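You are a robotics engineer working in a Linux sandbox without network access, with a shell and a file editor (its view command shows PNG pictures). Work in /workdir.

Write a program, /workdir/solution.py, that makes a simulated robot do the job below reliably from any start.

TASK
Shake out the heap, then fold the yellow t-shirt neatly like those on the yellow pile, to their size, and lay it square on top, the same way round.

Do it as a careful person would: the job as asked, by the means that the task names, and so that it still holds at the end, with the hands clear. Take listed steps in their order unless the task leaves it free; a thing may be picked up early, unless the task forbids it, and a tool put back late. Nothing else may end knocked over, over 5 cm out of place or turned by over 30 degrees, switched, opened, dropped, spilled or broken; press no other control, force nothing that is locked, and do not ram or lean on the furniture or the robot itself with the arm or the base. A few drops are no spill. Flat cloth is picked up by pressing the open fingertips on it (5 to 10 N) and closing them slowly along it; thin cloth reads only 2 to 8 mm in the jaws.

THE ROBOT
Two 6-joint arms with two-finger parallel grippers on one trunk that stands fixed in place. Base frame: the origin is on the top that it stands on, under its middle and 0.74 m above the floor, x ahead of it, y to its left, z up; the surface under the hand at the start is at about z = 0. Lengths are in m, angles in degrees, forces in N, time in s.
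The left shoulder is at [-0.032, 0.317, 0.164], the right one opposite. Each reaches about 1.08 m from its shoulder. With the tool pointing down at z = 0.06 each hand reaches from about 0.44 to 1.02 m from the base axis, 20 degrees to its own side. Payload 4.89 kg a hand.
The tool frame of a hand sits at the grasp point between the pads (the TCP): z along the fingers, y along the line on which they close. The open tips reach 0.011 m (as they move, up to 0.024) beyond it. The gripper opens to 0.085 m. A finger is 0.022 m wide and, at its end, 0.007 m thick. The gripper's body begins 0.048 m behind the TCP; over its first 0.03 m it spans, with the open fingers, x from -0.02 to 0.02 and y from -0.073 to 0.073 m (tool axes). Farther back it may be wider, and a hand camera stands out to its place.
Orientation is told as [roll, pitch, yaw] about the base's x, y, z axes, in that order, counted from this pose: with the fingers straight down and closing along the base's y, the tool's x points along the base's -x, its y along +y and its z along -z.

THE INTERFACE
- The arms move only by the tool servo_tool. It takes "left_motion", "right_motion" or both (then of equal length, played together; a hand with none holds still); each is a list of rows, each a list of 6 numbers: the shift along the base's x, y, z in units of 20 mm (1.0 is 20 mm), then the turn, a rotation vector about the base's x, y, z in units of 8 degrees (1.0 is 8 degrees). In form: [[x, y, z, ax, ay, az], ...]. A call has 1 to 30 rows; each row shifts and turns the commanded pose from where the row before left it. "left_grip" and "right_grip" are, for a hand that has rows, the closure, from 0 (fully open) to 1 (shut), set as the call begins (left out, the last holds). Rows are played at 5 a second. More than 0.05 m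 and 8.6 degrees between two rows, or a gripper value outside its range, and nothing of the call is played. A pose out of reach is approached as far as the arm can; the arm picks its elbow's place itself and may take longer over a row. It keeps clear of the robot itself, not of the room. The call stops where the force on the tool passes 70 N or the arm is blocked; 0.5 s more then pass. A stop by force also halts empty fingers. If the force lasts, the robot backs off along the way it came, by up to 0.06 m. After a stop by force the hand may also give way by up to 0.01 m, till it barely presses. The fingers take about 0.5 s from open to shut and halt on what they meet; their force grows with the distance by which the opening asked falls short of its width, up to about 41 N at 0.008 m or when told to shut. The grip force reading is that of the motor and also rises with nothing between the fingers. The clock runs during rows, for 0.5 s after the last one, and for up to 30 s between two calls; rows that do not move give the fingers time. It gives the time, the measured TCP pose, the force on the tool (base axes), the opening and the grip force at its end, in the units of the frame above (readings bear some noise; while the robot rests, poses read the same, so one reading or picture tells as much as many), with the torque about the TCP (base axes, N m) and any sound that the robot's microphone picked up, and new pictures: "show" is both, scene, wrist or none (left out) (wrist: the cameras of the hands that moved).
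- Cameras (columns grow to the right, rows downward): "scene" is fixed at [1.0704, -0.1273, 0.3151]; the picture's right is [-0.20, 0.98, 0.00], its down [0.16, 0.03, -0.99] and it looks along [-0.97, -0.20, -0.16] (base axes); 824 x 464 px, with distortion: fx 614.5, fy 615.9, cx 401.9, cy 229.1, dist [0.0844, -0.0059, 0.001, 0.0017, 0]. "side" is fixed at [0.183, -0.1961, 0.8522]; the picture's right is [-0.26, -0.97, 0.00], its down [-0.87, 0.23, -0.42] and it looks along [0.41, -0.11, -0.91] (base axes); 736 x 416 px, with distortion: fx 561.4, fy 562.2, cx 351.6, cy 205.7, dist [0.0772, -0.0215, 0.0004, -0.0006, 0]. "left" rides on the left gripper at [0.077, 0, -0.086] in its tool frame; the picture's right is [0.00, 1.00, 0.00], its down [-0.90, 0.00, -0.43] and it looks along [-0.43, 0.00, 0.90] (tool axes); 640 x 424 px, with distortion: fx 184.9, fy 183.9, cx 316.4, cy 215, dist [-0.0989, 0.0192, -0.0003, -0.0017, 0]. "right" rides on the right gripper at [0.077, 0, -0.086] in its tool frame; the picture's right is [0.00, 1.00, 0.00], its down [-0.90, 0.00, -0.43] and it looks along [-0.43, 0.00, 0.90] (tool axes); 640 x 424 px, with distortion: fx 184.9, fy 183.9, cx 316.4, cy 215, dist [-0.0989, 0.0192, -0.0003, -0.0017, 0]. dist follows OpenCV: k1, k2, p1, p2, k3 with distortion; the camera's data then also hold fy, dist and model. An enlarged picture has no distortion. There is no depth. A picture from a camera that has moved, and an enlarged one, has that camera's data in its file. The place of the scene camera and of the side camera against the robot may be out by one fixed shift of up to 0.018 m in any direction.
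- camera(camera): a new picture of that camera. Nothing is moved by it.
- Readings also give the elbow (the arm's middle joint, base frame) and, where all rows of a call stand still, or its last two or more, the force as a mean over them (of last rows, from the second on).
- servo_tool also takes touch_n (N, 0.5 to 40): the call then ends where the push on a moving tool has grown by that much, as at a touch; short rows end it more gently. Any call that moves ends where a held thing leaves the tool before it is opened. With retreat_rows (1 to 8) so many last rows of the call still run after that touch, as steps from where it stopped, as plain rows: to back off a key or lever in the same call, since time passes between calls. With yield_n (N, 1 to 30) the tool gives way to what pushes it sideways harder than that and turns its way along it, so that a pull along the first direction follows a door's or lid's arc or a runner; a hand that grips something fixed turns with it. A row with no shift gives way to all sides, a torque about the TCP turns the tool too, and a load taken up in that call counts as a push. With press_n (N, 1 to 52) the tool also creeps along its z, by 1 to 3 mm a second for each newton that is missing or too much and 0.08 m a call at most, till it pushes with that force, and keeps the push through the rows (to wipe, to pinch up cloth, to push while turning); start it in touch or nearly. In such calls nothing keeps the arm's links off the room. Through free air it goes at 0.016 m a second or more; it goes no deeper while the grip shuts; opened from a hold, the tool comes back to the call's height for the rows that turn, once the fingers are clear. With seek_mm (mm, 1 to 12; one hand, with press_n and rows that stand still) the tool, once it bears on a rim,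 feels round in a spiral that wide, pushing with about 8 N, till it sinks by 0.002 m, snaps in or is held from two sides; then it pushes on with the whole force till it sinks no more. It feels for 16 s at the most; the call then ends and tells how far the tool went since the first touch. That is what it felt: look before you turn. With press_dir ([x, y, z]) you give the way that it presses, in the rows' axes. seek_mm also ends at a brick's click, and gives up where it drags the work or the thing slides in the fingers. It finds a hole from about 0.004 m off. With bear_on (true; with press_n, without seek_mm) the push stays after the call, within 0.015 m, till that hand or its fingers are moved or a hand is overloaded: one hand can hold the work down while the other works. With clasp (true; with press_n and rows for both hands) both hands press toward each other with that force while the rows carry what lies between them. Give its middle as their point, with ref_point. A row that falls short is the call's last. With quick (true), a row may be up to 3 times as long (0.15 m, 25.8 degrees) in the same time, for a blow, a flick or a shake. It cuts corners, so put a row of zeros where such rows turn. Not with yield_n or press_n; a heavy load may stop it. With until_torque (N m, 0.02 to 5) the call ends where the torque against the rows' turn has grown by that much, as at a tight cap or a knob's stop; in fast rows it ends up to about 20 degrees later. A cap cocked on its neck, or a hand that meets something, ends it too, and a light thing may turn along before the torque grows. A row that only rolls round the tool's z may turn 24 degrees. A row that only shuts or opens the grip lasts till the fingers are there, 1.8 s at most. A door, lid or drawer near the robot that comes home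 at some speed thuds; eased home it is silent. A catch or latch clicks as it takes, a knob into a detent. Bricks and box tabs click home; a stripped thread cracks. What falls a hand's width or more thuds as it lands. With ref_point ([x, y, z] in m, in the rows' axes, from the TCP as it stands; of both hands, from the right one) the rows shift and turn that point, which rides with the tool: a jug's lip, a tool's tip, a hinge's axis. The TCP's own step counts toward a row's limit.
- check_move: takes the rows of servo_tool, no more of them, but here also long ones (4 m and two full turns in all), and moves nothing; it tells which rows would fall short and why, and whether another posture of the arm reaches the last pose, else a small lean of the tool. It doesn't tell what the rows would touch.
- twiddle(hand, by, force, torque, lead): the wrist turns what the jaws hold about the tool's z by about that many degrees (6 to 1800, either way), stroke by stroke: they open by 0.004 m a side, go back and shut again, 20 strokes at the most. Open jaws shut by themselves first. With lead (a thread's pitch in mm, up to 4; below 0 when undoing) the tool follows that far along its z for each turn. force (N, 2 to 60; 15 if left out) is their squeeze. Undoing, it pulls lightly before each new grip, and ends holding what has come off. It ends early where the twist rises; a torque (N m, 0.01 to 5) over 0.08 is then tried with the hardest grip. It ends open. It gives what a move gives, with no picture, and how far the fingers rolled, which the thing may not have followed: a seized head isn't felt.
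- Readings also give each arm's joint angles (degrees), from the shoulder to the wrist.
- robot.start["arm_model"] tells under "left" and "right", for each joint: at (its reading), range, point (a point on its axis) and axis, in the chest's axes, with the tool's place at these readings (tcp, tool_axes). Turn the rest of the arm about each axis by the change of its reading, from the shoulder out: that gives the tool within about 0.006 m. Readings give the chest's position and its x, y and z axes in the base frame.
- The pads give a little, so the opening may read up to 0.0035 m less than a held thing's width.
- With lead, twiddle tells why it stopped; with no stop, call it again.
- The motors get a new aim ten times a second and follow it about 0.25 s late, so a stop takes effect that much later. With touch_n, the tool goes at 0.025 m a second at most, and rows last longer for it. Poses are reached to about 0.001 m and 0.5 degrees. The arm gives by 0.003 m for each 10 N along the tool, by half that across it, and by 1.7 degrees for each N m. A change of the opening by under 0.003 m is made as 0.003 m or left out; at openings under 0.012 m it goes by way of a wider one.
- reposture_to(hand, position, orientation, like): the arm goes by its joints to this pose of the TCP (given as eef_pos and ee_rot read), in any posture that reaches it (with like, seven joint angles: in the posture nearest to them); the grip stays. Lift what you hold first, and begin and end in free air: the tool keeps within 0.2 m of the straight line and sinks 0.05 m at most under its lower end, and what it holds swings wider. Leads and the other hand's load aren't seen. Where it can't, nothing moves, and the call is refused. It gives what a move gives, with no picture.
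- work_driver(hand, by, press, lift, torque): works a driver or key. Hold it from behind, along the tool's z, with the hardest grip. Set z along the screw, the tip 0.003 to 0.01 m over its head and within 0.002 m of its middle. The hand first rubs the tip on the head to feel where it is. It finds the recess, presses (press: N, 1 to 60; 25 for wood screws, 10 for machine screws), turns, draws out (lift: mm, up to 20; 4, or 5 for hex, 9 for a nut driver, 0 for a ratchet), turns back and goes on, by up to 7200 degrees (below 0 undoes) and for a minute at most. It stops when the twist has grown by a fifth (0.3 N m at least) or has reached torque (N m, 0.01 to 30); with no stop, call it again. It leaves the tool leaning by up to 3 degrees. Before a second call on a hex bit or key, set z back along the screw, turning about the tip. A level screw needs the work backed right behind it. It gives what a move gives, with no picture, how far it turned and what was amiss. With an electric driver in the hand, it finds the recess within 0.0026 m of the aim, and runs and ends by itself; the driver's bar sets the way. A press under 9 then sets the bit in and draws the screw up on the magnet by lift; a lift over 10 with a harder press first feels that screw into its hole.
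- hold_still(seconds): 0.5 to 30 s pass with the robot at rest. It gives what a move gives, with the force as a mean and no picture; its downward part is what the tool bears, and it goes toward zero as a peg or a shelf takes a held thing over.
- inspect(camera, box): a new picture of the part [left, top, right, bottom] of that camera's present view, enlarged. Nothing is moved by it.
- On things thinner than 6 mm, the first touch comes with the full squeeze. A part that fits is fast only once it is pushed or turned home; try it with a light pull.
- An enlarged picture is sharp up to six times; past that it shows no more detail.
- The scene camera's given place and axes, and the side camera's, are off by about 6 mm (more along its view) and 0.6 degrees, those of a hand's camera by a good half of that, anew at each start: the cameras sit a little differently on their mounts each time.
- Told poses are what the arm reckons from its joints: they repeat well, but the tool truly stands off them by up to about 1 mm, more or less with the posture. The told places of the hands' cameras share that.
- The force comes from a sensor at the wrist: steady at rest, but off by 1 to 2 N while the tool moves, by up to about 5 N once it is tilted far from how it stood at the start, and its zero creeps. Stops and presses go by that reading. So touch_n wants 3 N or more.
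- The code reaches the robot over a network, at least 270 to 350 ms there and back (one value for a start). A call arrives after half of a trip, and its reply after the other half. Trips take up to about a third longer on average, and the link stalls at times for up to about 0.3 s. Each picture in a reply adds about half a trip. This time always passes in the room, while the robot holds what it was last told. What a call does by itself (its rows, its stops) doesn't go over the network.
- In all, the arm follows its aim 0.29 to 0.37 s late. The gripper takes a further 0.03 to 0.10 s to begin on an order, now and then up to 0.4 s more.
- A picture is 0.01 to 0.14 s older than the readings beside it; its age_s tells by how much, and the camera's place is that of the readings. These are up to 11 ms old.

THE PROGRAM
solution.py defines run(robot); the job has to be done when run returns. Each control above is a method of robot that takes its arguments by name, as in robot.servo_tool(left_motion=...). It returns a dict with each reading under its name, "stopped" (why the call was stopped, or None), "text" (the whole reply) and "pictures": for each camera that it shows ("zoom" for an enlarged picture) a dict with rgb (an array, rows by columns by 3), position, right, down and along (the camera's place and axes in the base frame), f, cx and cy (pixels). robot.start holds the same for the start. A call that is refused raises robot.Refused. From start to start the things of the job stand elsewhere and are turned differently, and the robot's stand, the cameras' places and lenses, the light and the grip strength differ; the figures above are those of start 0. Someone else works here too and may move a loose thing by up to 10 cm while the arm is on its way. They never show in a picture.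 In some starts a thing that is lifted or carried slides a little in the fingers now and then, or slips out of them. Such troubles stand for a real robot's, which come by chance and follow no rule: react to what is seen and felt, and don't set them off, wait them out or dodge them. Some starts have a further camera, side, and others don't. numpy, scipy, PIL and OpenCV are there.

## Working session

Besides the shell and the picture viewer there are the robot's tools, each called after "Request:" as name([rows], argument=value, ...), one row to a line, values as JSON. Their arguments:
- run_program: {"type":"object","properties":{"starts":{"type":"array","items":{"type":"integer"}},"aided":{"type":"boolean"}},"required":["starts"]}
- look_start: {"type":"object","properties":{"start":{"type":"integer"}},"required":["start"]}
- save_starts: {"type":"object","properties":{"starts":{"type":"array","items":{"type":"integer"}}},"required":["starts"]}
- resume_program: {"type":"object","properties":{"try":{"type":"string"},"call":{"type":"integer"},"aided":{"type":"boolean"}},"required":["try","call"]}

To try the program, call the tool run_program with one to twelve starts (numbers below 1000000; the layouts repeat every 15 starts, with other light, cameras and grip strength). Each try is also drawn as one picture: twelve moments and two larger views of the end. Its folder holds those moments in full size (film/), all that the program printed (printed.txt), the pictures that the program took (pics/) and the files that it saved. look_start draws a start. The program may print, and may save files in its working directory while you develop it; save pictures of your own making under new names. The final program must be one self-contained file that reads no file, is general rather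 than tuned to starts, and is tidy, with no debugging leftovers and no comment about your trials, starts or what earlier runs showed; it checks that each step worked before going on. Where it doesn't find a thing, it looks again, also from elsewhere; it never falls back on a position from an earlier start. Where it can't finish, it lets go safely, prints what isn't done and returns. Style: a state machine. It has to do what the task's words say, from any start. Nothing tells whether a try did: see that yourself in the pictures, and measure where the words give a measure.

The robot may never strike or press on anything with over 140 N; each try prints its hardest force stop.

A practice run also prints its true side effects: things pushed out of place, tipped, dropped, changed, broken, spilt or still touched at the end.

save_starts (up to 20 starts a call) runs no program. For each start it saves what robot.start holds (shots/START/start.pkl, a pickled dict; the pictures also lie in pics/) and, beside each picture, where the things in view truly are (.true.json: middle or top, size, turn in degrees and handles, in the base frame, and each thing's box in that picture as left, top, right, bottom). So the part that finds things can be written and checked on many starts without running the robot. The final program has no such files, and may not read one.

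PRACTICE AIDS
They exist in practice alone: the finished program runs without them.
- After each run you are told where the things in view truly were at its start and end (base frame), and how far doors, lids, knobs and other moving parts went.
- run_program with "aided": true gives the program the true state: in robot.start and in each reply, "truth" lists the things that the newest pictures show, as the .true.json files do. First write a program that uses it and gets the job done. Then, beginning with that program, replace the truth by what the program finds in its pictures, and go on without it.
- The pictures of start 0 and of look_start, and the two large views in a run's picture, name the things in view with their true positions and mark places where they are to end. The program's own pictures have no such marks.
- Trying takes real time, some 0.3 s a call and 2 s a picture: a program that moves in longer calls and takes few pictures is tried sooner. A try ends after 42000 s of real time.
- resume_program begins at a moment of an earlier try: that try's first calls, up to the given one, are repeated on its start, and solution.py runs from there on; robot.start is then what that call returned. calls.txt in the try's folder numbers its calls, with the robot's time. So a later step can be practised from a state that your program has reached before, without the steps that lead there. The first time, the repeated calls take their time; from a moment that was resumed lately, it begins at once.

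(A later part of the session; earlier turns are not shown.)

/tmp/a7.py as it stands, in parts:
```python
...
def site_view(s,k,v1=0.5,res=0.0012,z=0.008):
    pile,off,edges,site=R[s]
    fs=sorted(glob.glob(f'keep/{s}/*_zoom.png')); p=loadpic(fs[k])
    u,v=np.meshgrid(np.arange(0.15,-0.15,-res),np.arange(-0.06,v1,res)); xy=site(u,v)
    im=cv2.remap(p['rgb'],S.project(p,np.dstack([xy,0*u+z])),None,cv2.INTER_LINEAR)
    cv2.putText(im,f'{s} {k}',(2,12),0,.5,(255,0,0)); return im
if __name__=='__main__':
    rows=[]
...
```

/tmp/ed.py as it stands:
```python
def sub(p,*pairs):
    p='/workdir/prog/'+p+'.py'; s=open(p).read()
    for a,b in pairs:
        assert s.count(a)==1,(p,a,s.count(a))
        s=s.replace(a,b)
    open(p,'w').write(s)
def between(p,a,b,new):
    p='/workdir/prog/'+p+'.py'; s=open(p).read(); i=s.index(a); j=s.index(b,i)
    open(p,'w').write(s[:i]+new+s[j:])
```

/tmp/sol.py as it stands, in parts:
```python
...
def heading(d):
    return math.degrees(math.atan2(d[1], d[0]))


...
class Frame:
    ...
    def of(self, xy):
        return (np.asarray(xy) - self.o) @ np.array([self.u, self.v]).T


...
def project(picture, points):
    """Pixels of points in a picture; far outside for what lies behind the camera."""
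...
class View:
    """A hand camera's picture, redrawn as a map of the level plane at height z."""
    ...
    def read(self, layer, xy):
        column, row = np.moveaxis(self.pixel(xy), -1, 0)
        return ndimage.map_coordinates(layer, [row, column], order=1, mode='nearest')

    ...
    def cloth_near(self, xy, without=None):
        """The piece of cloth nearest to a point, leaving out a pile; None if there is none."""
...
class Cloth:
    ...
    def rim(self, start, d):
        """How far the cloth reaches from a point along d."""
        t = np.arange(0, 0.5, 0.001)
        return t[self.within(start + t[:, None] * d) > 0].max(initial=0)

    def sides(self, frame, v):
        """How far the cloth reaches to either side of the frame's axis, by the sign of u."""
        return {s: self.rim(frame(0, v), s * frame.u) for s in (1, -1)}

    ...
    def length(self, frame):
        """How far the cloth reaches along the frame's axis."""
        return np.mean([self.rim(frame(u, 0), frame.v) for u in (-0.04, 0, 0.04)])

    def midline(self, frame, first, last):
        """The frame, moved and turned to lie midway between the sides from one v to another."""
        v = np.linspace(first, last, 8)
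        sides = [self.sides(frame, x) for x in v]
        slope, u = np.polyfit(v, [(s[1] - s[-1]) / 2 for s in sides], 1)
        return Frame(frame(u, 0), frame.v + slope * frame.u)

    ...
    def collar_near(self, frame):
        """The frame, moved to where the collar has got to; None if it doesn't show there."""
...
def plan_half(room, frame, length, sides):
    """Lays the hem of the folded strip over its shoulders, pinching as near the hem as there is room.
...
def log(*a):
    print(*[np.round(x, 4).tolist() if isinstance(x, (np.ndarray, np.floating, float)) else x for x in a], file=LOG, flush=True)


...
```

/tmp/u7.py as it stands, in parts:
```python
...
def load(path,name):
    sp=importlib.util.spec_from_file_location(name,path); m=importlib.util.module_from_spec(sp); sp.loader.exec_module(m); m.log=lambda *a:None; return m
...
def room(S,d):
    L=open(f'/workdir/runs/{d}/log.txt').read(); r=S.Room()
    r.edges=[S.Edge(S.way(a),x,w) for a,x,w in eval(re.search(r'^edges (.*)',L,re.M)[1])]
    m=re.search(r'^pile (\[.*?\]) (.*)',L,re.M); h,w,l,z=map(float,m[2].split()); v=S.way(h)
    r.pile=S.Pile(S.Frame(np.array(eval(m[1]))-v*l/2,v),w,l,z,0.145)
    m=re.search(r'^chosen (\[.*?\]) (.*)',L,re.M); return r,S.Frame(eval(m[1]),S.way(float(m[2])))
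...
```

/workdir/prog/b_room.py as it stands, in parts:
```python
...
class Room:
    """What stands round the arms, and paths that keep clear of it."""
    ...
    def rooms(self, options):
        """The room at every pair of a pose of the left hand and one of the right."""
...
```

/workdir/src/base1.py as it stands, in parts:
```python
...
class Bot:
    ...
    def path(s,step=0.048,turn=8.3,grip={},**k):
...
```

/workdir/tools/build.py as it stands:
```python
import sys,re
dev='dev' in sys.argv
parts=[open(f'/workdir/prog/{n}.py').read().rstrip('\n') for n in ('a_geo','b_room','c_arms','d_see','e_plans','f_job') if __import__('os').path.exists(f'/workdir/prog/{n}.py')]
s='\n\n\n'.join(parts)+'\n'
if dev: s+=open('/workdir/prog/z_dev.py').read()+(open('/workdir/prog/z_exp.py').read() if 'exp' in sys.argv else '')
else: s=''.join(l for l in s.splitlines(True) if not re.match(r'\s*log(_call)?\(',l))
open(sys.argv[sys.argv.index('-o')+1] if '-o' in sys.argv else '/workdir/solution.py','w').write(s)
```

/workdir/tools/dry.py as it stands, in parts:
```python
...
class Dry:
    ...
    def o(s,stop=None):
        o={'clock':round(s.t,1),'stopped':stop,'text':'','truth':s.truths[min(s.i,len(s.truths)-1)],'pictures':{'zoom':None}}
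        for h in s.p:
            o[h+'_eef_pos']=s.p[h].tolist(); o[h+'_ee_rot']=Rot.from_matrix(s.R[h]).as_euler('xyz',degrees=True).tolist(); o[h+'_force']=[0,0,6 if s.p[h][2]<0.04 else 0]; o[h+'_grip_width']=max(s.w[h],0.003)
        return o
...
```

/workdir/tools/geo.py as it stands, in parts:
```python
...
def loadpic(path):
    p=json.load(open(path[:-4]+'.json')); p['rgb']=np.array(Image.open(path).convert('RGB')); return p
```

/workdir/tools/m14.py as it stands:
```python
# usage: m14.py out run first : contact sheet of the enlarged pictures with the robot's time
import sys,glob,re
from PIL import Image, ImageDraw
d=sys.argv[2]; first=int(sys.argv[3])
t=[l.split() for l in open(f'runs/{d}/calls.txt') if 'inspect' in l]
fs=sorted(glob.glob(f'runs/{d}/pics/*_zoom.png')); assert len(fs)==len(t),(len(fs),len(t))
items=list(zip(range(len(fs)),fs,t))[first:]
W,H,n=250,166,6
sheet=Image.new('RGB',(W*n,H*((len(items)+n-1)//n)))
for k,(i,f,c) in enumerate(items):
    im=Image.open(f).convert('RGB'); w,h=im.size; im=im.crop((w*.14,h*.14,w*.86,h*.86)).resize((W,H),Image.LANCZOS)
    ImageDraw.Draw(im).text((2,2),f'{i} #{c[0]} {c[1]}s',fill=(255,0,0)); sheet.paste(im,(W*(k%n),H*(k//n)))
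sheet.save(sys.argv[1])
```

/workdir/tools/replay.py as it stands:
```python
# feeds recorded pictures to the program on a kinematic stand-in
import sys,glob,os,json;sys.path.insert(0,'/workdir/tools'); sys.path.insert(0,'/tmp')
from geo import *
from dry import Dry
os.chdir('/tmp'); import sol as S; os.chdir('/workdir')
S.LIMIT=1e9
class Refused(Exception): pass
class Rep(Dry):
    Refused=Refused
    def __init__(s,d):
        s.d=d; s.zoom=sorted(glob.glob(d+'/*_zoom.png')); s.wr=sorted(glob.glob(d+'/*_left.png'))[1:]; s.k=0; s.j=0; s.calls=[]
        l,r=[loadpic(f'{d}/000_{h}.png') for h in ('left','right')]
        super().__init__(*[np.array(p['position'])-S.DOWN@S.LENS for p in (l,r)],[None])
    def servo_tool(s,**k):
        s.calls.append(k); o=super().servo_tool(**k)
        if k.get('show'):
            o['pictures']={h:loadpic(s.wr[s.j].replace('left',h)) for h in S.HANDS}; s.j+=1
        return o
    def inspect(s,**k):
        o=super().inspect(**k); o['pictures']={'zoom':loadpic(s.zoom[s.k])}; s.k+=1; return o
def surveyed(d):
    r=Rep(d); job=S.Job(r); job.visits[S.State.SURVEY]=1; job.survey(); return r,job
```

View /workdir/view/z1.png

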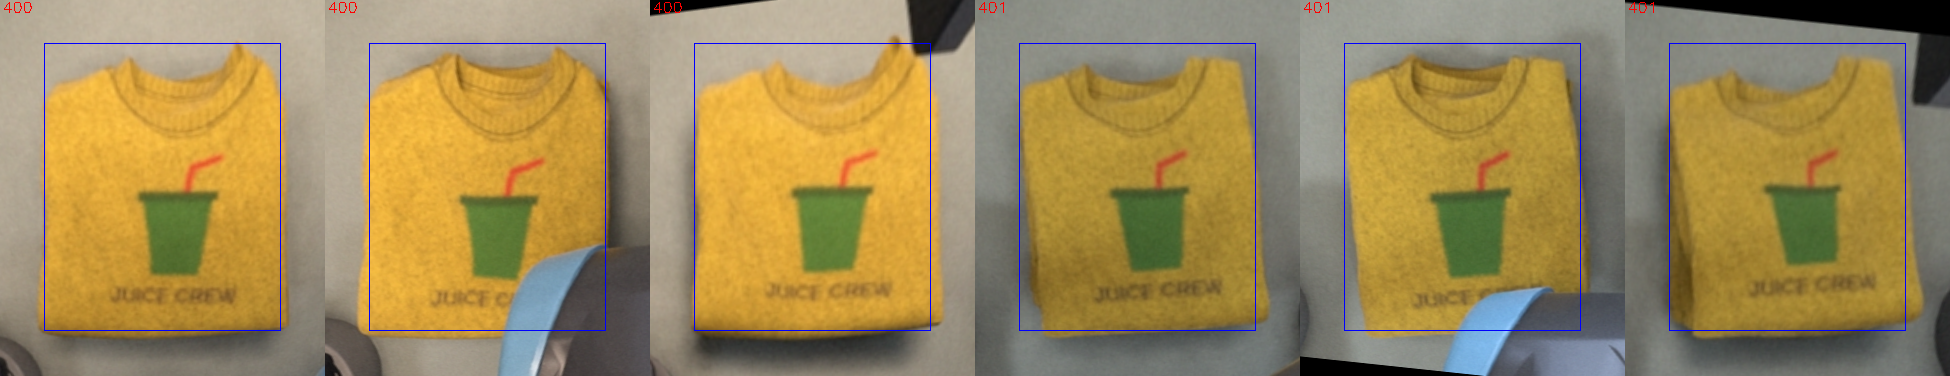

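View /workdir/view/z2.png

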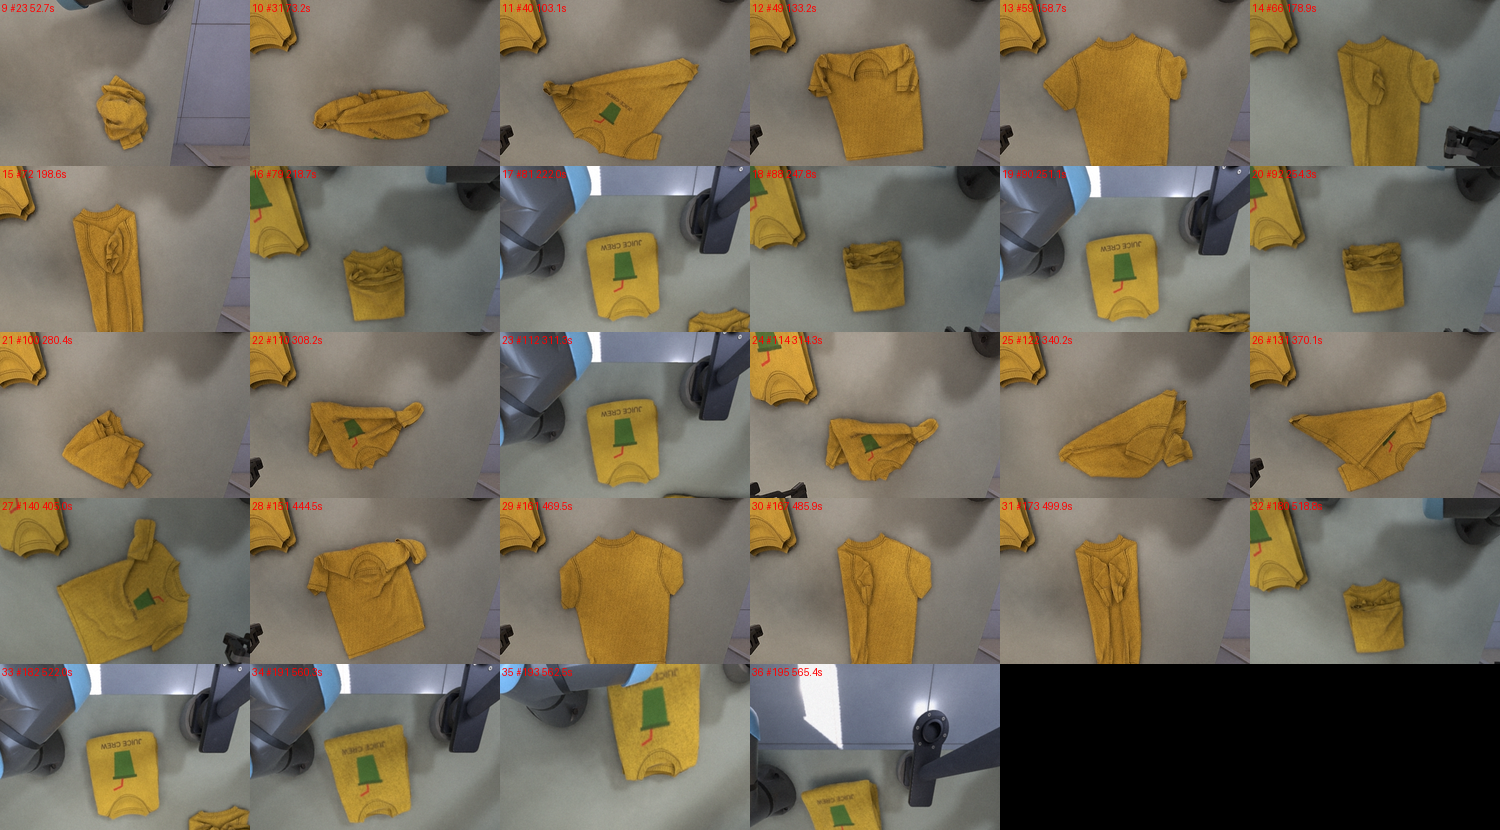

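```bash
cd /workdir; cat > /tmp/b7.py <<'EOF'
import sys; sys.path.insert(0,'/workdir/tools')
from replay import *
import pickle
R=pickle.load(open('keep/rooms.pkl','rb'))
for s in map(int,sys.argv[1:]):
    if s not in R:
        r,job=surveyed(f'keep/{s}'); R[s]=(job.room.pile,job.arms.offsets,job.room.edges,job.site)
        print(s,job.site.o.round(3),round(S.heading(job.site.v)),job.arms.offsets)
pickle.dump(R,open('keep/rooms.pkl','wb'))
EOF
python /tmp/b7.py 400 401; cat > /tmp/b8.py <<'EOF'
exec(open('/tmp/a7.py').read().split("if __name__")[0])
def sv(s,k,v0,v1,res=0.0007,z=0.008):
    pile,off,edges,site=R[s]
    fs=sorted(glob.glob(f'keep/{s}/*_zoom.png')); p=loadpic(fs[k])
    u,v=np.meshgrid(np.arange(0.13,-0.13,-res),np.arange(v0,v1,res)); xy=site(u,v)
    im=cv2.remap(p['rgb'],S.project(p,np.dstack([xy,0*u+z])),None,cv2.INTER_CUBIC)
    cv2.putText(im,f'{s} {k}',(2,12),0,.5,(255,0,0)); return im
items=[(401,15),(401,31),(400,-6),(361,14)]
a=[sv(s,k,0.33,0.48) for s,k in items]; b=[sv(s,k+1,-0.04,0.27) for s,k in items]
Image.fromarray(np.vstack([np.hstack(a),np.hstack(b)])).save('view/z1.png')
for s,k in items:
    pile,off,edges,site=R[s]; room=S.Room(); room.pile,room.edges=pile,edges
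    fs=sorted(glob.glob(f'keep/{s}/*_zoom.png'))
    p=loadpic(fs[k]); c=S.View(p,site(0,.2),0.004).cloth_near(site(0,.2),without=pile)
    f=c.collar_near(site); L=c.length(f); f=c.midline(f,0.06,L-0.03); sides=c.sides(f,L-0.03)
    plan=S.plan_half(room,f,L,sides)
    def lean(w,h):
        z=-w[h][1][:,2]; return np.degrees(np.arctan2([z[:2]@f.v,z[:2]@f.u],z[2])).round().astype(int).tolist()
    def tip(w,h): return (f.of((w[h][0]+S.TIP*w[h][1][:,2])[:2])*1000).round().astype(int).tolist()
    print(s,'L',round(L,3),[round(c.rim(f(u,0),f.v),3) for u in (0.068,0.04,0,-0.04,-0.068)],'hem x',f(0,L).round(3),'cam',np.round(p['position'],2),'cost',round(plan.cost,3))
    P=plan.path
    for h in S.HANDS: print('      ',h,'yaw',round(S.heading(P[0][h][1][:2,1])),[(tip(w,h),lean(w,h)) for w in (P[0],P[len(P)//2],P[-2],P[-1])])
EOF
python /tmp/b8.py
```

```text
400 [0.227 0.137] -7 {'left': array([0.00314627, 0.00512489]), 'right': array([0.00377041, 0.00228159])}
401 [0.216 0.117] 6 {'left': array([ 0.00170242, -0.00108735]), 'right': array([-0.00086776,  0.00273757])}
401 L 0.431 [np.float64(0.433), np.float64(0.432), np.float64(0.43), np.float64(0.431), np.float64(0.434)] hem x [0.648 0.161] cam [0.35 0.17 0.54] cost 0.004
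       left yaw 6 [([-68, 418], [0, 0]), ([-68, 259], [-7, 0]), ([-69, 120], [-22, 0]), ([-69, 100], [-10, 0])]
       right yaw -174 [([70, 418], [0, 0]), ([70, 259], [-7, 0]), ([69, 120], [-22, 0]), ([69, 100], [-25, 0])]
401 L 0.429 [np.float64(0.436), np.float64(0.434), np.float64(0.427), np.float64(0.425), np.float64(0.429)] hem x [0.645 0.155] cam [0.35 0.17 0.54] cost 0.004
       left yaw 4 [([-59, 416], [0, 0]), ([-61, 259], [-7, 0]), ([-62, 122], [-22, 0]), ([-63, 103], [-10, 0])]
       right yaw -176 [([66, 416], [0, 0]), ([64, 259], [-7, 0]), ([63, 122], [-22, 0]), ([62, 103], [-25, 0])]
400 L 0.443 [np.float64(0.447), np.float64(0.444), np.float64(0.439), np.float64(0.441), np.float64(0.443)] hem x [0.652 0.078] cam [0.36 0.14 0.54] cost 0.004
       left yaw -6 [([-68, 430], [0, 0]), ([-68, 262], [-7, 0]), ([-69, 115], [-22, 0]), ([-69, 94], [-10, 0])]
       right yaw 174 [([70, 430], [0, 0]), ([70, 262], [-7, 0]), ([69, 115], [-22, 0]), ([69, 94], [-25, 0])]
361 L 0.436 [np.float64(0.435), np.float64(0.437), np.float64(0.436), np.float64(0.441), np.float64(0.437)] hem x [0.676 0.01 ] cam [0.38 0.04 0.54] cost 0.026
       left yaw 0 [([-65, 418], [0, 0]), ([-66, 262], [-7, 0]), ([-67, 126], [-22, 0]), ([-68, 106], [-25, 0])]
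       right yaw -180 [([70, 418], [0, 0]), ([69, 262], [-7, 0]), ([68, 126], [-22, 0]), ([68, 106], [-25, 0])]
```

View /workdir/view/z1.png

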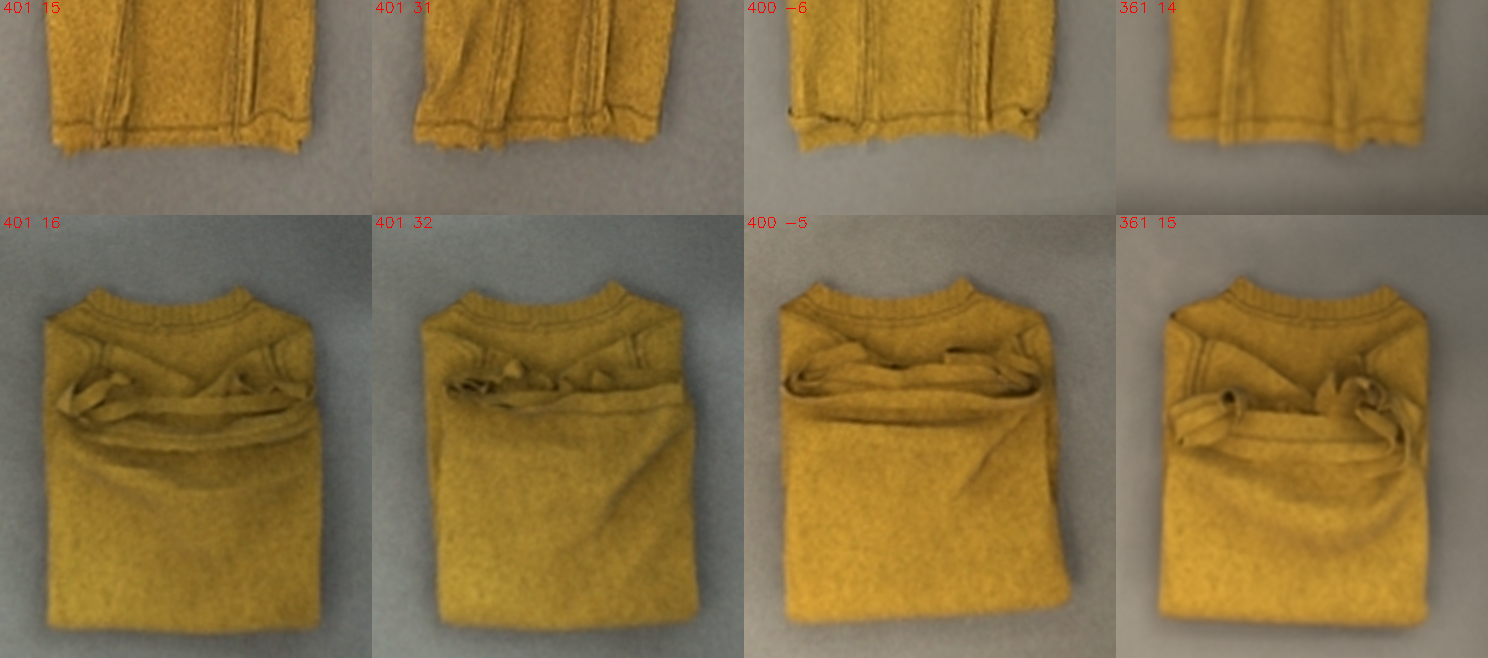

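```bash
cd /workdir; python - <<'EOF'
import re,glob
for f in sorted(glob.glob('runs/02[6-9]_*/log.txt')):
    L=open(f).read()
    parts=re.split(r'^== ',L,flags=re.M)[1:]
    for i,p in enumerate(parts):
        if p.startswith('FOLD_HALF'):
            calls=re.findall(r'^#\d+ t=(\S+) .*?l=\[(.*?)\] \[(.*?)\] w=(\S+) F=\[(.*?)\] r=\[(.*?)\] \[(.*?)\] w=(\S+) F=\[(.*?)\]',p,re.M)
            sh=[c for c in calls if float(c[3])<0.02]
            pre=[c for c in calls[:calls.index(sh[0])]] if sh else []
            out=[]
            for q in parts[i+1:i+5]:
                if q.startswith('STACK'):
                    cs=re.findall(r'w=(0\.0[01]\d*) F=.*? w=(0\.0[01]\d*)',q)
                    out.append('S'+str(cs[1] if len(cs)>1 else '')+('!' if 'TROUBLE' in q else ''))
                elif q.startswith('CHECK'): out.append('CHECK')
                else: out.append(q.split()[0]); break
            pk=re.findall(r'packet (\S+)',parts[i+1]) if i+1<len(parts) else ''
            print(f[5:17],'x',sh and sh[0][1].split(',')[0],'F',pre and (pre[-1][4].split(',')[2],pre[-1][8].split(',')[2]),[(c[3],c[7]) for c in sh],pk,' '.join(out))
EOF
```

```text
026_start181 x 0.659 F ('3', '4') [('0.0045', '0.0029'), ('0.0045', '0.0029')] ['0.2477'] S('0.0083', '0.009') CHECK SHAKE
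026_start182 x 0.638 F ('7', '8') [('0.0036', '0.0036'), ('0.0036', '0.0036')] ['0.2443'] S('0.0069', '0.0075') CHECK SHAKE
026_start183 x 0.635 F ('4', '5') [('0.0035', '0.004'), ('0.0032', '0.004')] ['0.247'] S('0.0073', '0.0095') CHECK SHAKE
026_start185 x 0.648 F ('6', '9') [('0.0036', '0.0036'), ('0.0032', '0.0036')] ['0.2447'] S('0.0092', '0.0084') CHECK
026_start186 x 0.607 F ('8', '7') [('0.0048', '0.0024'), ('0.0048', '0.0024')] ['0.237'] S('0.0064', '0.0072') CHECK
026_start187 x 0.555 F ('4', '5') [('0.0035', '0.004'), ('0.0032', '0.0035')] ['0.2477'] S('0.0091', '0.0077') CHECK
026_start188 x 0.637 F ('7', '8') [('0.0032', '0.0048'), ('0.0032', '0.0044')] ['0.2423'] S('0.0085', '0.0076') CHECK SHAKE
026_start191 x 0.641 F ('7', '7') [('0.0044', '0.0044'), ('0.0041', '0.0044')] ['0.2423'] S('0.0088', '0.008') CHECK
026_start192 x 0.658 F ('7', '7') [('0.0042', '0.003'), ('0.0034', '0.0027')] ['0.2367'] S('0.0076', '0.0084') CHECK
026_start193 x 0.658 F ('6', '7') [('0.0045', '0.0035'), ('0.004', '0.0035')] ['0.2443'] S('0.0105', '0.0092') CHECK SHAKE
026_start194 x 0.657 F ('3', '4') [('0.0044', '0.0041'), ('0.0041', '0.0041')] ['0.234'] S('0.0071', '0.008') CHECK
027_start196 x 0.657 F ('5', '6') [('0.0049', '0.0017'), ('0.0043', '0.0012')] ['0.2497'] S SHAKE
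027_start197 x 0.634 F ('4', '6') [('0.0041', '0.0041'), ('0.0036', '0.0036')] ['0.2477'] S('0.0071', '0.0076') CHECK
027_start199 x 0.654 F ('7', '8') [('0.0039', '0.0039'), ('0.0039', '0.0035')] ['0.242'] S('0.0062', '0.0074') CHECK
027_start200 x 0.646 F ('7', '8') [('0.0032', '0.0036'), ('0.0032', '0.0036')] ['0.245'] S('0.0084', '0.008') CHECK
027_start202 x 0.556 F ('8', '6') [('0.0036', '0.0032'), ('0.0032', '0.0032')] ['0.2387'] S('0.0072', '0.0088') CHECK SHAKE
027_start204 x 0.659 F ('5', '8') [('0.0037', '0.0037'), ('0.0037', '0.0037')] ['0.2433'] S('0.007', '0.0092') CHECK
027_start205 x 0.635 F ('7', '8') [('0.006', '0.0068'), ('0.0052', '0.0068')] ['0.24'] S('0.0076', '0.0072') CHECK SHAKE
027_start212 x 0.647 F ('6', '8') [('0.0048', '0.0032'), ('0.0041', '0.0032')] ['0.245'] S('0.0088', '0.0084') CHECK CHECK CHECK
027_start217 x 0.553 F ('5', '4') [('0.0043', '0.0036'), ('0.0043', '0.0036')] ['0.2457'] S('0.0085', '0.0095') CHECK SHAKE
028_start198 x 0.64 F ('7', '8') [('0.004', '0.0047'), ('0.0037', '0.0047')] ['0.243'] S('0.0077', '0.0077') CHECK
028_start203 x 0.639 F ('7', '8') [('0.0041', '0.0027'), ('0.0041', '0.0024')] ['0.2503'] S('0.0084', '0.0076') CHECK
028_start208 x 0.641 F ('6', '7') [('0.0043', '0.0028'), ('0.004', '0.0028')] ['0.2497'] S('0.0096', '0.0087') CHECK
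028_start211 x 0.652 F ('7', '8') [('0.0041', '0.0033'), ('0.0037', '0.0033')] ['0.245'] S('0.0096', '0.0089') CHECK
028_start226 x 0.656 F ('7', '7') [('0.0048', '0.0048'), ('0.0048', '0.004')] ['0.245'] S('0.0092', '0.0088') CHECK
028_start227 x 0.649 F ('4', '7') [('0.0039', '0.0045'), ('0.0039', '0.0045')] ['0.2427'] S('0.0084', '0.0076') CHECK
028_start232 x 0.544 F ('8', '7') [('0.0053', '0.0035'), ('0.0053', '0.0035')] ['0.2383'] S('0.0077', '0.008') CHECK
028_start247 x 0.554 F ('7', '7') [('0.0044', '0.0032'), ('0.0044', '0.0028')] ['0.2437'] S('0.006', '0.008') CHECK
028_start255 x 0.244 F ('7', '6') [('0.0044', '0.0036'), ('0.004', '0.0032')] ['0.2313'] S('0.0068', '0.0032') CHECK SHAKE
028_start270 x 0.243 F ('7', '8') [('0.0025', '0.0031'), ('0.0025', '0.0031')] ['0.2403'] S('0.0053', '0.0067') CHECK
029_start300 x 0.239 F ('7', '7') [('0.0049', '0.0035'), ('0.0043', '0.0035')] ['0.2257'] S SHAKE
029_start300 x 0.233 F ('6', '7') [('0.0041', '0.0035'), ('0.0035', '0.0035')] ['0.2327'] S SHAKE
029_start301 x 0.651 F ('7', '7') [('0.0039', '0.0043'), ('0.0039', '0.0039')] ['0.2403'] S('0.0094', '0.0086') CHECK
029_start302 x 0.63 F ('7', '8') [('0.0059', '0.0043'), ('0.0057', '0.0043')] ['0.239'] S('0.0081', '0.0076') CHECK
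029_start303 x 0.638 F ('6', '7') [('0.006', '0.0044'), ('0.0048', '0.0044')] ['0.2417'] S('0.0084', '0.0076') CHECK SHAKE
029_start303 x 0.635 F ('7', '8') [('0.0048', '0.0044'), ('0.0044', '0.0044')] ['0.244'] S('0.0088', '0.0072')
029_start306 x 0.611 F ('5', '4') [('0.0053', '0.004'), ('0.0053', '0.004')] ['0.2393'] S('0.0075', '0.008') CHECK
029_start307 x 0.56 F ('10', '7') [('0.0058', '0.0048'), ('0.0051', '0.0045')] ['0.2413'] S('0.0093', '0.0083') CHECK
029_start308 x 0.64 F ('6', '8') [('0.0036', '0.0056'), ('0.0036', '0.0056')] ['0.2443'] S('0.0092', '0.0065') CHECK
029_start310 x 0.647 F ('10', '7') [('0.0048', '0.0045'), ('0.0045', '0.0039')] ['0.2443'] S('0.0096', '0.0093') CHECK
029_start314 x 0.645 F ('7', '7') [('0.0043', '0.0047'), ('0.004', '0.0043')] ['0.2447'] S('0.0084', '0.0087') CHECK
029_start315 x 0.237 F ('5', '4') [('0.0024', '0.0028'), ('0.0024', '0.0028')] ['0.233'] S SHAKE
029_start317 x 0.64 F ('7', '7') [('0.0044', '0.004'), ('0.0044', '0.0036')] ['0.242'] S('0.008', '0.0072') CHECK
029_start322 x 0.566 F ('8', '7') [('0.0035', '0.0039'), ('0.0035', '0.0039')] ['0.2397'] S('0.0094', '0.0086') CHECK
```

```bash
cd /workdir; cmp solution.py prog_v7/solution_034.py && echo same
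```

```text
same
```

Request:
run_program(starts=[402,403,404,405,406,407,408,409,410,411,412,413])

```text
start 402: the program ran to its end; ended at 275 s after 101 calls; force stops 0; side effects: none; picture: runs/035_start402/film.png
truly, at the start (base frame, m): yellow t-shirt middle [0.386, 0.359, 0.032], its own corners (two of the hem, then the upper outer ends) [[0.389, 0.28, 0.001], [0.382, 0.352, 0.001], [0.485, 0.407, 0.001], [0.308, 0.306, 0.001]], the middle of its top edge [0.41, 0.443, 0.005], 21% lying open; light switch rocker middle [0.736, 0.7, 0.453], turned to 7.0 degrees (shut -7.0, open 7.0)
truly, at the end (base frame, m): yellow t-shirt middle [0.115, -0.187, 0.056], its own corners (two of the hem, then the upper outer ends) [[0.199, -0.145, 0.057], [0.196, -0.217, 0.047], [0.141, -0.193, 0.061], [0.139, -0.194, 0.046]], the middle of its top edge [0.208, -0.188, 0.046], 26% lying open; folded yellow t-shirt middle [0.125, -0.19, 0.031], turned -92.0 degrees; folded yellow t-shirt middle [0.135, -0.189, 0.01], turned -95.0 degrees
truly, parts that move: light switch rocker turns from -7 (shut) to 7 (open) degrees: 7 at the start, 7 to 7 on the way, 7 at the end
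STACK: not all layers came up
The shirt is folded and lies on the pile.

start 403: the program ran to its end; ended at 230 s after 83 calls; force stops 0; side effects: none; picture: runs/035_start403/film.png
truly, at the start (base frame, m): yellow t-shirt middle [0.39, 0.416, 0.032], its own corners (two of the hem, then the upper outer ends) [[0.405, 0.338, 0.001], [0.388, 0.409, 0.001], [0.482, 0.477, 0.001], [0.321, 0.351, 0.001]], the middle of its top edge [0.402, 0.502, 0.005], 20% lying open
truly, at the end (base frame, m): yellow t-shirt middle [0.134, -0.187, 0.055], its own corners (two of the hem, then the upper outer ends) [[0.226, -0.163, 0.051], [0.203, -0.234, 0.05], [0.155, -0.173, 0.061], [0.159, -0.135, 0.051]], the middle of its top edge [0.241, -0.207, 0.043], 27% lying open; folded yellow t-shirt middle [0.146, -0.188, 0.031], turned -106.0 degrees; folded yellow t-shirt middle [0.155, -0.188, 0.01], turned -108.0 degrees
The shirt is folded and lies on the pile.

start 404: the program ran to its end; ended at 266 s after 96 calls; force stops 0; side effects: none; picture: runs/035_start404/film.png
truly, at the start (base frame, m): yellow t-shirt middle [0.323, 0.371, 0.032], its own corners (two of the hem, then the upper outer ends) [[0.317, 0.292, 0.001], [0.319, 0.365, 0.001], [0.428, 0.407, 0.001], [0.239, 0.327, 0.001]], the middle of its top edge [0.357, 0.451, 0.005], 21% lying open; light switch rocker middle [0.736, 0.7, 0.453], turned to 7.0 degrees (shut -7.0, open 7.0); folded yellow t-shirt middle [0.137, -0.176, 0.031], turned -91.0 degrees; folded yellow t-shirt middle [0.147, -0.173, 0.01], turned -93.0 degrees
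truly, at the end (base frame, m): yellow t-shirt middle [0.124, -0.179, 0.057], its own corners (two of the hem, then the upper outer ends) [[0.204, -0.164, 0.056], [0.194, -0.223, 0.054], [0.176, -0.183, 0.06], [0.149, -0.183, 0.047]], the middle of its top edge [0.227, -0.184, 0.043], 27% lying open; folded yellow t-shirt middle [0.137, -0.176, 0.031], turned -91.0 degrees; folded yellow t-shirt middle [0.147, -0.173, 0.01], turned -93.0 degrees
truly, parts that move: light switch rocker turns from -7 (shut) to 7 (open) degrees: 7 at the start, 7 to 7 on the way, 7 at the end
The shirt is folded and lies on the pile.

start 405: the program ran to its end; ended at 1212 s after 359 calls; force stops 0; side effects: none; picture: runs/035_start405/film.png
truly, at the start (base frame, m): yellow t-shirt middle [0.493, -0.418, 0.032], its own corners (two of the hem, then the upper outer ends) [[0.456, -0.348, 0.002], [0.493, -0.41, 0.001], [0.424, -0.504, 0.001], [0.54, -0.336, 0.001]], the middle of its top edge [0.507, -0.504, 0.005], 21% lying open
truly, at the end (base frame, m): yellow t-shirt middle [0.501, -0.206, 0.011], its own corners (two of the hem, then the upper outer ends) [[0.551, -0.418, 0.004], [0.47, -0.364, 0.014], [0.344, -0.105, 0.007], [0.477, -0.182, 0.008]], the middle of its top edge [0.509, -0.014, 0.006], 48% lying open; folded yellow t-shirt middle [0.188, 0.1, 0.031], turned 132.0 degrees; folded yellow t-shirt middle [0.181, 0.093, 0.01], turned 129.0 degrees
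SPREAD: the left arm fell short
STACK: not all layers came up
FLATTEN: the cloth is not in the fingers
Not done: the shirt is not folded neatly on the pile (stuck at SHAKE).

start 406: the program ran to its end; ended at 570 s after 192 calls; force stops 0; side effects: none; picture: runs/035_start406/film.png
truly, at the start (base frame, m): yellow t-shirt middle [0.282, 0.352, 0.032], its own corners (two of the hem, then the upper outer ends) [[0.301, 0.275, 0.001], [0.28, 0.345, 0.001], [0.37, 0.419, 0.001], [0.217, 0.284, 0.001]], the middle of its top edge [0.289, 0.439, 0.005], 21% lying open; light switch rocker middle [0.736, 0.65, 0.453], turned to 7.0 degrees (shut -7.0, open 7.0)
truly, at the end (base frame, m): yellow t-shirt middle [0.142, -0.227, 0.056], its own corners (two of the hem, then the upper outer ends) [[0.232, -0.209, 0.049], [0.203, -0.279, 0.055], [0.194, -0.264, 0.056], [0.177, -0.192, 0.051]], the middle of its top edge [0.234, -0.261, 0.043], 27% lying open; folded yellow t-shirt middle [0.154, -0.226, 0.031], turned -109.0 degrees; folded yellow t-shirt middle [0.164, -0.223, 0.01], turned -112.0 degrees
truly, parts that move: light switch rocker turns from -7 (shut) to 7 (open) degrees: 7 at the start, 7 to 7 on the way, 7 at the end
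The shirt is folded and lies on the pile.

start 407: the program ran to its end; ended at 274 s after 86 calls; force stops 0; side effects: none; picture: runs/035_start407/film.png
truly, at the start (base frame, m): yellow t-shirt middle [0.26, 0.381, 0.032], its own corners (two of the hem, then the upper outer ends) [[0.277, 0.303, 0.001], [0.258, 0.373, 0.001], [0.351, 0.444, 0.001], [0.192, 0.315, 0.001]], the middle of its top edge [0.271, 0.467, 0.005], 21% lying open
truly, at the end (base frame, m): yellow t-shirt middle [0.105, -0.228, 0.055], its own corners (two of the hem, then the upper outer ends) [[0.193, -0.188, 0.05], [0.189, -0.284, 0.051], [0.124, -0.261, 0.049], [0.152, -0.198, 0.052]], the middle of its top edge [0.209, -0.244, 0.043], 27% lying open
The shirt is folded and lies on the pile.

start 408: the program ran to its end; ended at 253 s after 94 calls; force stops 0; side effects: none; picture: runs/035_start408/film.png
truly, at the start (base frame, m): yellow t-shirt middle [0.276, 0.382, 0.032], its own corners (two of the hem, then the upper outer ends) [[0.272, 0.303, 0.001], [0.272, 0.376, 0.001], [0.38, 0.42, 0.001], [0.193, 0.336, 0.001]], the middle of its top edge [0.308, 0.463, 0.005], 21% lying open
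truly, at the end (base frame, m): yellow t-shirt middle [0.12, -0.179, 0.055], its own corners (two of the hem, then the upper outer ends) [[0.212, -0.136, 0.053], [0.214, -0.205, 0.048], [0.127, -0.221, 0.057], [0.164, -0.153, 0.067]], the middle of its top edge [0.225, -0.174, 0.043], 28% lying open; folded yellow t-shirt middle [0.135, -0.177, 0.031], turned -88.0 degrees; folded yellow t-shirt middle [0.145, -0.172, 0.01], turned -90.0 degrees
The shirt is folded and lies on the pile.

start 409: the program ran to its end; ended at 280 s after 102 calls; force stops 0; side effects: none; picture: runs/035_start409/film.png
truly, at the start (base frame, m): yellow t-shirt middle [0.269, 0.396, 0.032], its own corners (two of the hem, then the upper outer ends) [[0.261, 0.317, 0.001], [0.265, 0.39, 0.001], [0.375, 0.429, 0.001], [0.184, 0.355, 0.001]], the middle of its top edge [0.305, 0.476, 0.005], 21% lying open; folded yellow t-shirt middle [0.158, -0.193, 0.031], turned -91.0 degrees; folded yellow t-shirt middle [0.168, -0.191, 0.01], turned -94.0 degrees
truly, at the end (base frame, m): yellow t-shirt middle [0.141, -0.194, 0.056], its own corners (two of the hem, then the upper outer ends) [[0.231, -0.16, 0.054], [0.219, -0.25, 0.057], [0.137, -0.175, 0.068], [0.145, -0.181, 0.05]], the middle of its top edge [0.243, -0.187, 0.043], 26% lying open; folded yellow t-shirt middle [0.158, -0.193, 0.031], turned -91.0 degrees; folded yellow t-shirt middle [0.168, -0.191, 0.01], turned -94.0 degrees
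STACK: not all layers came up
The shirt is folded and lies on the pile.

start 410: the program ran to its end; ended at 216 s after 83 calls; force stops 0; side effects: none; picture: runs/035_start410/film.png
truly, at the start (base frame, m): yellow t-shirt middle [0.409, 0.423, 0.032], its own corners (two of the hem, then the upper outer ends) [[0.413, 0.344, 0.001], [0.405, 0.416, 0.001], [0.507, 0.473, 0.001], [0.332, 0.368, 0.001]], the middle of its top edge [0.431, 0.507, 0.005], 21% lying open; light switch rocker middle [0.736, 0.7, 0.453], turned to 7.0 degrees (shut -7.0, open 7.0)
truly, at the end (base frame, m): yellow t-shirt middle [0.105, -0.196, 0.055], its own corners (two of the hem, then the upper outer ends) [[0.18, -0.176, 0.052], [0.176, -0.23, 0.055], [0.125, -0.246, 0.051], [0.13, -0.162, 0.052]], the middle of its top edge [0.215, -0.208, 0.043], 28% lying open; folded yellow t-shirt middle [0.121, -0.191, 0.031], turned -97.0 degrees; folded yellow t-shirt middle [0.131, -0.195, 0.01], turned -100.0 degrees
truly, parts that move: light switch rocker turns from -7 (shut) to 7 (open) degrees: 7 at the start, 7 to 7 on the way, 7 at the end
The shirt is folded and lies on the pile.

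start 411: the program ran to its end; ended at 272 s after 95 calls; force stops 0; side effects: none; picture: runs/035_start411/film.png
truly, at the start (base frame, m): yellow t-shirt middle [0.268, 0.384, 0.032], its own corners (two of the hem, then the upper outer ends) [[0.246, 0.308, 0.001], [0.263, 0.379, 0.001], [0.378, 0.398, 0.001], [0.177, 0.357, 0.001]], the middle of its top edge [0.318, 0.456, 0.005], 20% lying open; light switch rocker middle [0.736, 0.7, 0.453], turned to 7.0 degrees (shut -7.0, open 7.0)
truly, at the end (base frame, m): yellow t-shirt middle [0.134, -0.189, 0.055], its own corners (two of the hem, then the upper outer ends) [[0.208, -0.142, 0.055], [0.226, -0.212, 0.049], [0.154, -0.156, 0.053], [0.181, -0.209, 0.046]], the middle of its top edge [0.237, -0.165, 0.043], 28% lying open; folded yellow t-shirt middle [0.145, -0.188, 0.031], turned -76.0 degrees; folded yellow t-shirt middle [0.155, -0.176, 0.01], turned -79.0 degrees
truly, parts that move: light switch rocker turns from -7 (shut) to 7 (open) degrees: 7 at the start, 7 to 7 on the way, 7 at the end
The shirt is folded and lies on the pile.

start 412: the program ran to its end; ended at 258 s after 85 calls; force stops 0; side effects: none; picture: runs/035_start412/film.png
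truly, at the start (base frame, m): yellow t-shirt middle [0.292, 0.421, 0.032], its own corners (two of the hem, then the upper outer ends) [[0.296, 0.342, 0.001], [0.288, 0.414, 0.001], [0.39, 0.471, 0.001], [0.215, 0.366, 0.001]], the middle of its top edge [0.314, 0.505, 0.005], 21% lying open
truly, at the end (base frame, m): yellow t-shirt middle [0.017, -0.175, 0.056], its own corners (two of the hem, then the upper outer ends) [[0.108, -0.154, 0.056], [0.094, -0.229, 0.055], [0.053, -0.213, 0.058], [0.038, -0.138, 0.053]], the middle of its top edge [0.114, -0.2, 0.046], 26% lying open; folded yellow t-shirt middle [0.024, -0.176, 0.031], turned -103.0 degrees; folded yellow t-shirt middle [0.034, -0.177, 0.01], turned -105.0 degrees
The shirt is folded and lies on the pile.

start 413: the program ran to its end; ended at 233 s after 84 calls; force stops 0; side effects: none; picture: runs/035_start413/film.png
truly, at the start (base frame, m): yellow t-shirt middle [0.275, 0.373, 0.032], its own corners (two of the hem, then the upper outer ends) [[0.29, 0.295, 0.001], [0.273, 0.366, 0.001], [0.367, 0.435, 0.001], [0.206, 0.308, 0.001]], the middle of its top edge [0.287, 0.459, 0.005], 21% lying open; folded yellow t-shirt middle [0.138, -0.187, 0.031], turned -87.0 degrees
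truly, at the end (base frame, m): yellow t-shirt middle [0.12, -0.183, 0.054], its own corners (two of the hem, then the upper outer ends) [[0.21, -0.151, 0.054], [0.217, -0.226, 0.052], [0.12, -0.181, 0.065], [0.122, -0.137, 0.057]], the middle of its top edge [0.227, -0.169, 0.043], 27% lying open; folded yellow t-shirt middle [0.138, -0.187, 0.031], turned -88.0 degrees; folded yellow t-shirt middle [0.149, -0.182, 0.01], turned -90.0 degrees
The shirt is folded and lies on the pile.
```

```bash
cd /workdir; cmp solution.py prog_v7/solution_034.py && echo same; ls /tmp/sol.py /tmp/ed.py; for s in 402 403 404 405 406 407 408 409 410 411 412 413; do mkdir -p keep/$s; cp -n runs/035_start$s/pics/* keep/$s/; echo -n "$s:$(ls keep/$s | wc -l) "; done; echo; python tools/build.py dev -o /tmp/sol.py; python tools/m13.py view/z1.png 035_start402 035_start403 035_start404 035_start406 035_start407 035_start408 035_start409 035_start410 035_start411 035_start412 035_start413
```

```text
same
/tmp/ed.py
/tmp/sol.py
402:70 403:60 404:62 405:140 406:94 407:60 408:62 409:70 410:60 411:62 412:60 413:60 
402 past true pile edges, cm (side, collar, side, fold) [ 0.1 -1.1 -0.1 -0.8] size [18.9 21.1] fill 0.94
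403 past true pile edges, cm (side, collar, side, fold) [ 1.2 -0.5  0.2  0.1] size [20.3 22.5] fill 0.92
404 past true pile edges, cm (side, collar, side, fold) [ 0.1 -0.3 -0.3  0.1] size [18.7 22.6] fill 0.9
406 past true pile edges, cm (side, collar, side, fold) [ 0.9 -0.3  0.2 -0.4] size [20.  22.2] fill 0.92
407 past true pile edges, cm (side, collar, side, fold) [ 0.4 -1.5  1.4  1. ] size [20.7 22.4] fill 0.92
408 past true pile edges, cm (side, collar, side, fold) [ 1.3 -0.5  0.7  0.2] size [20.9 22.6] fill 0.9
409 past true pile edges, cm (side, collar, side, fold) [ 0.1 -1.7  0.1  0.7] size [19.1 21.9] fill 0.94
410 past true pile edges, cm (side, collar, side, fold) [ 1.8 -1.  -0.7  0.2] size [20.  22.1] fill 0.92
411 past true pile edges, cm (side, collar, side, fold) [ 0.6 -0.9  0.5 -0.1] size [20.  21.9] fill 0.93
412 past true pile edges, cm (side, collar, side, fold) [-0.1 -0.  -0.5 -1.3] size [18.2 21.6] fill 0.92
413 past true pile edges, cm (side, collar, side, fold) [ 0.1 -1.2  0.4  0.3] size [19.5 22. ] fill 0.9
```

View /workdir/view/z1.png

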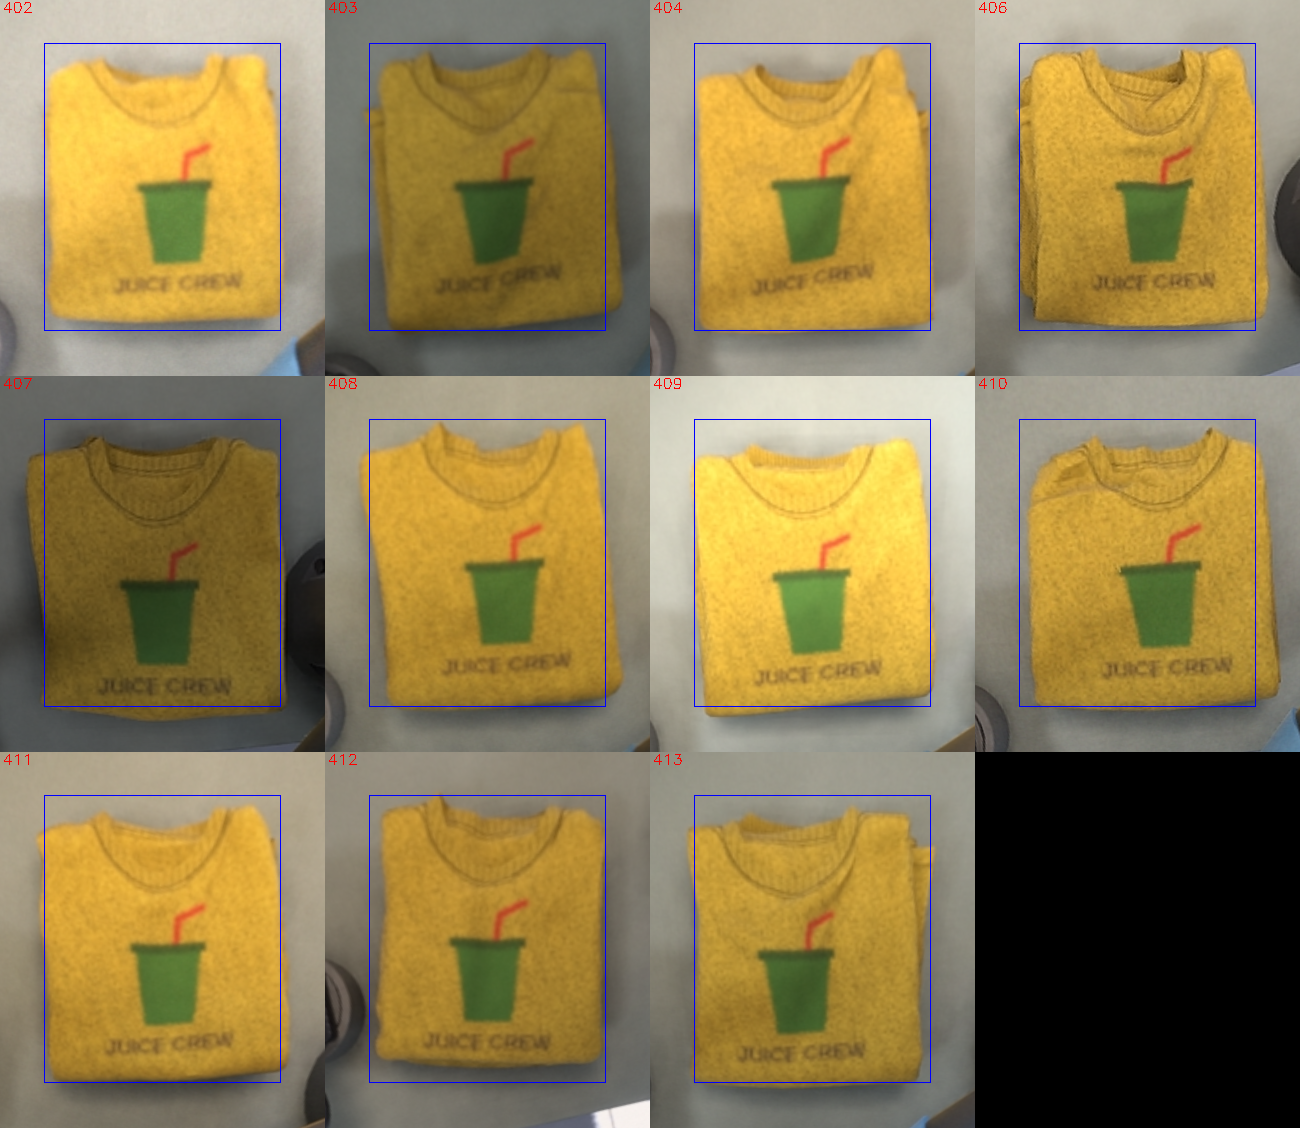

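```bash
cd /workdir; python tools/m14.py view/z2.png 035_start405 9; python - <<'EOF'
import glob
from PIL import Image, ImageDraw
ims=[]
for s in (402,403,404,406,407,408,409,410,411,412,413):
    f=Image.open(f'runs/035_start{s}/film.png').convert('RGB'); w,h=f.size
    im=f.crop((0,600,640,1000)).resize((480,300),Image.LANCZOS); ImageDraw.Draw(im).text((3,3),str(s),fill=(255,80,80)); ims.append(im)
sheet=Image.new('RGB',(480*3,300*4))
for k,im in enumerate(ims): sheet.paste(im,(480*(k%3),300*(k//3)))
sheet.save('view/z1.png')
EOF
```

```text
(no output)
```

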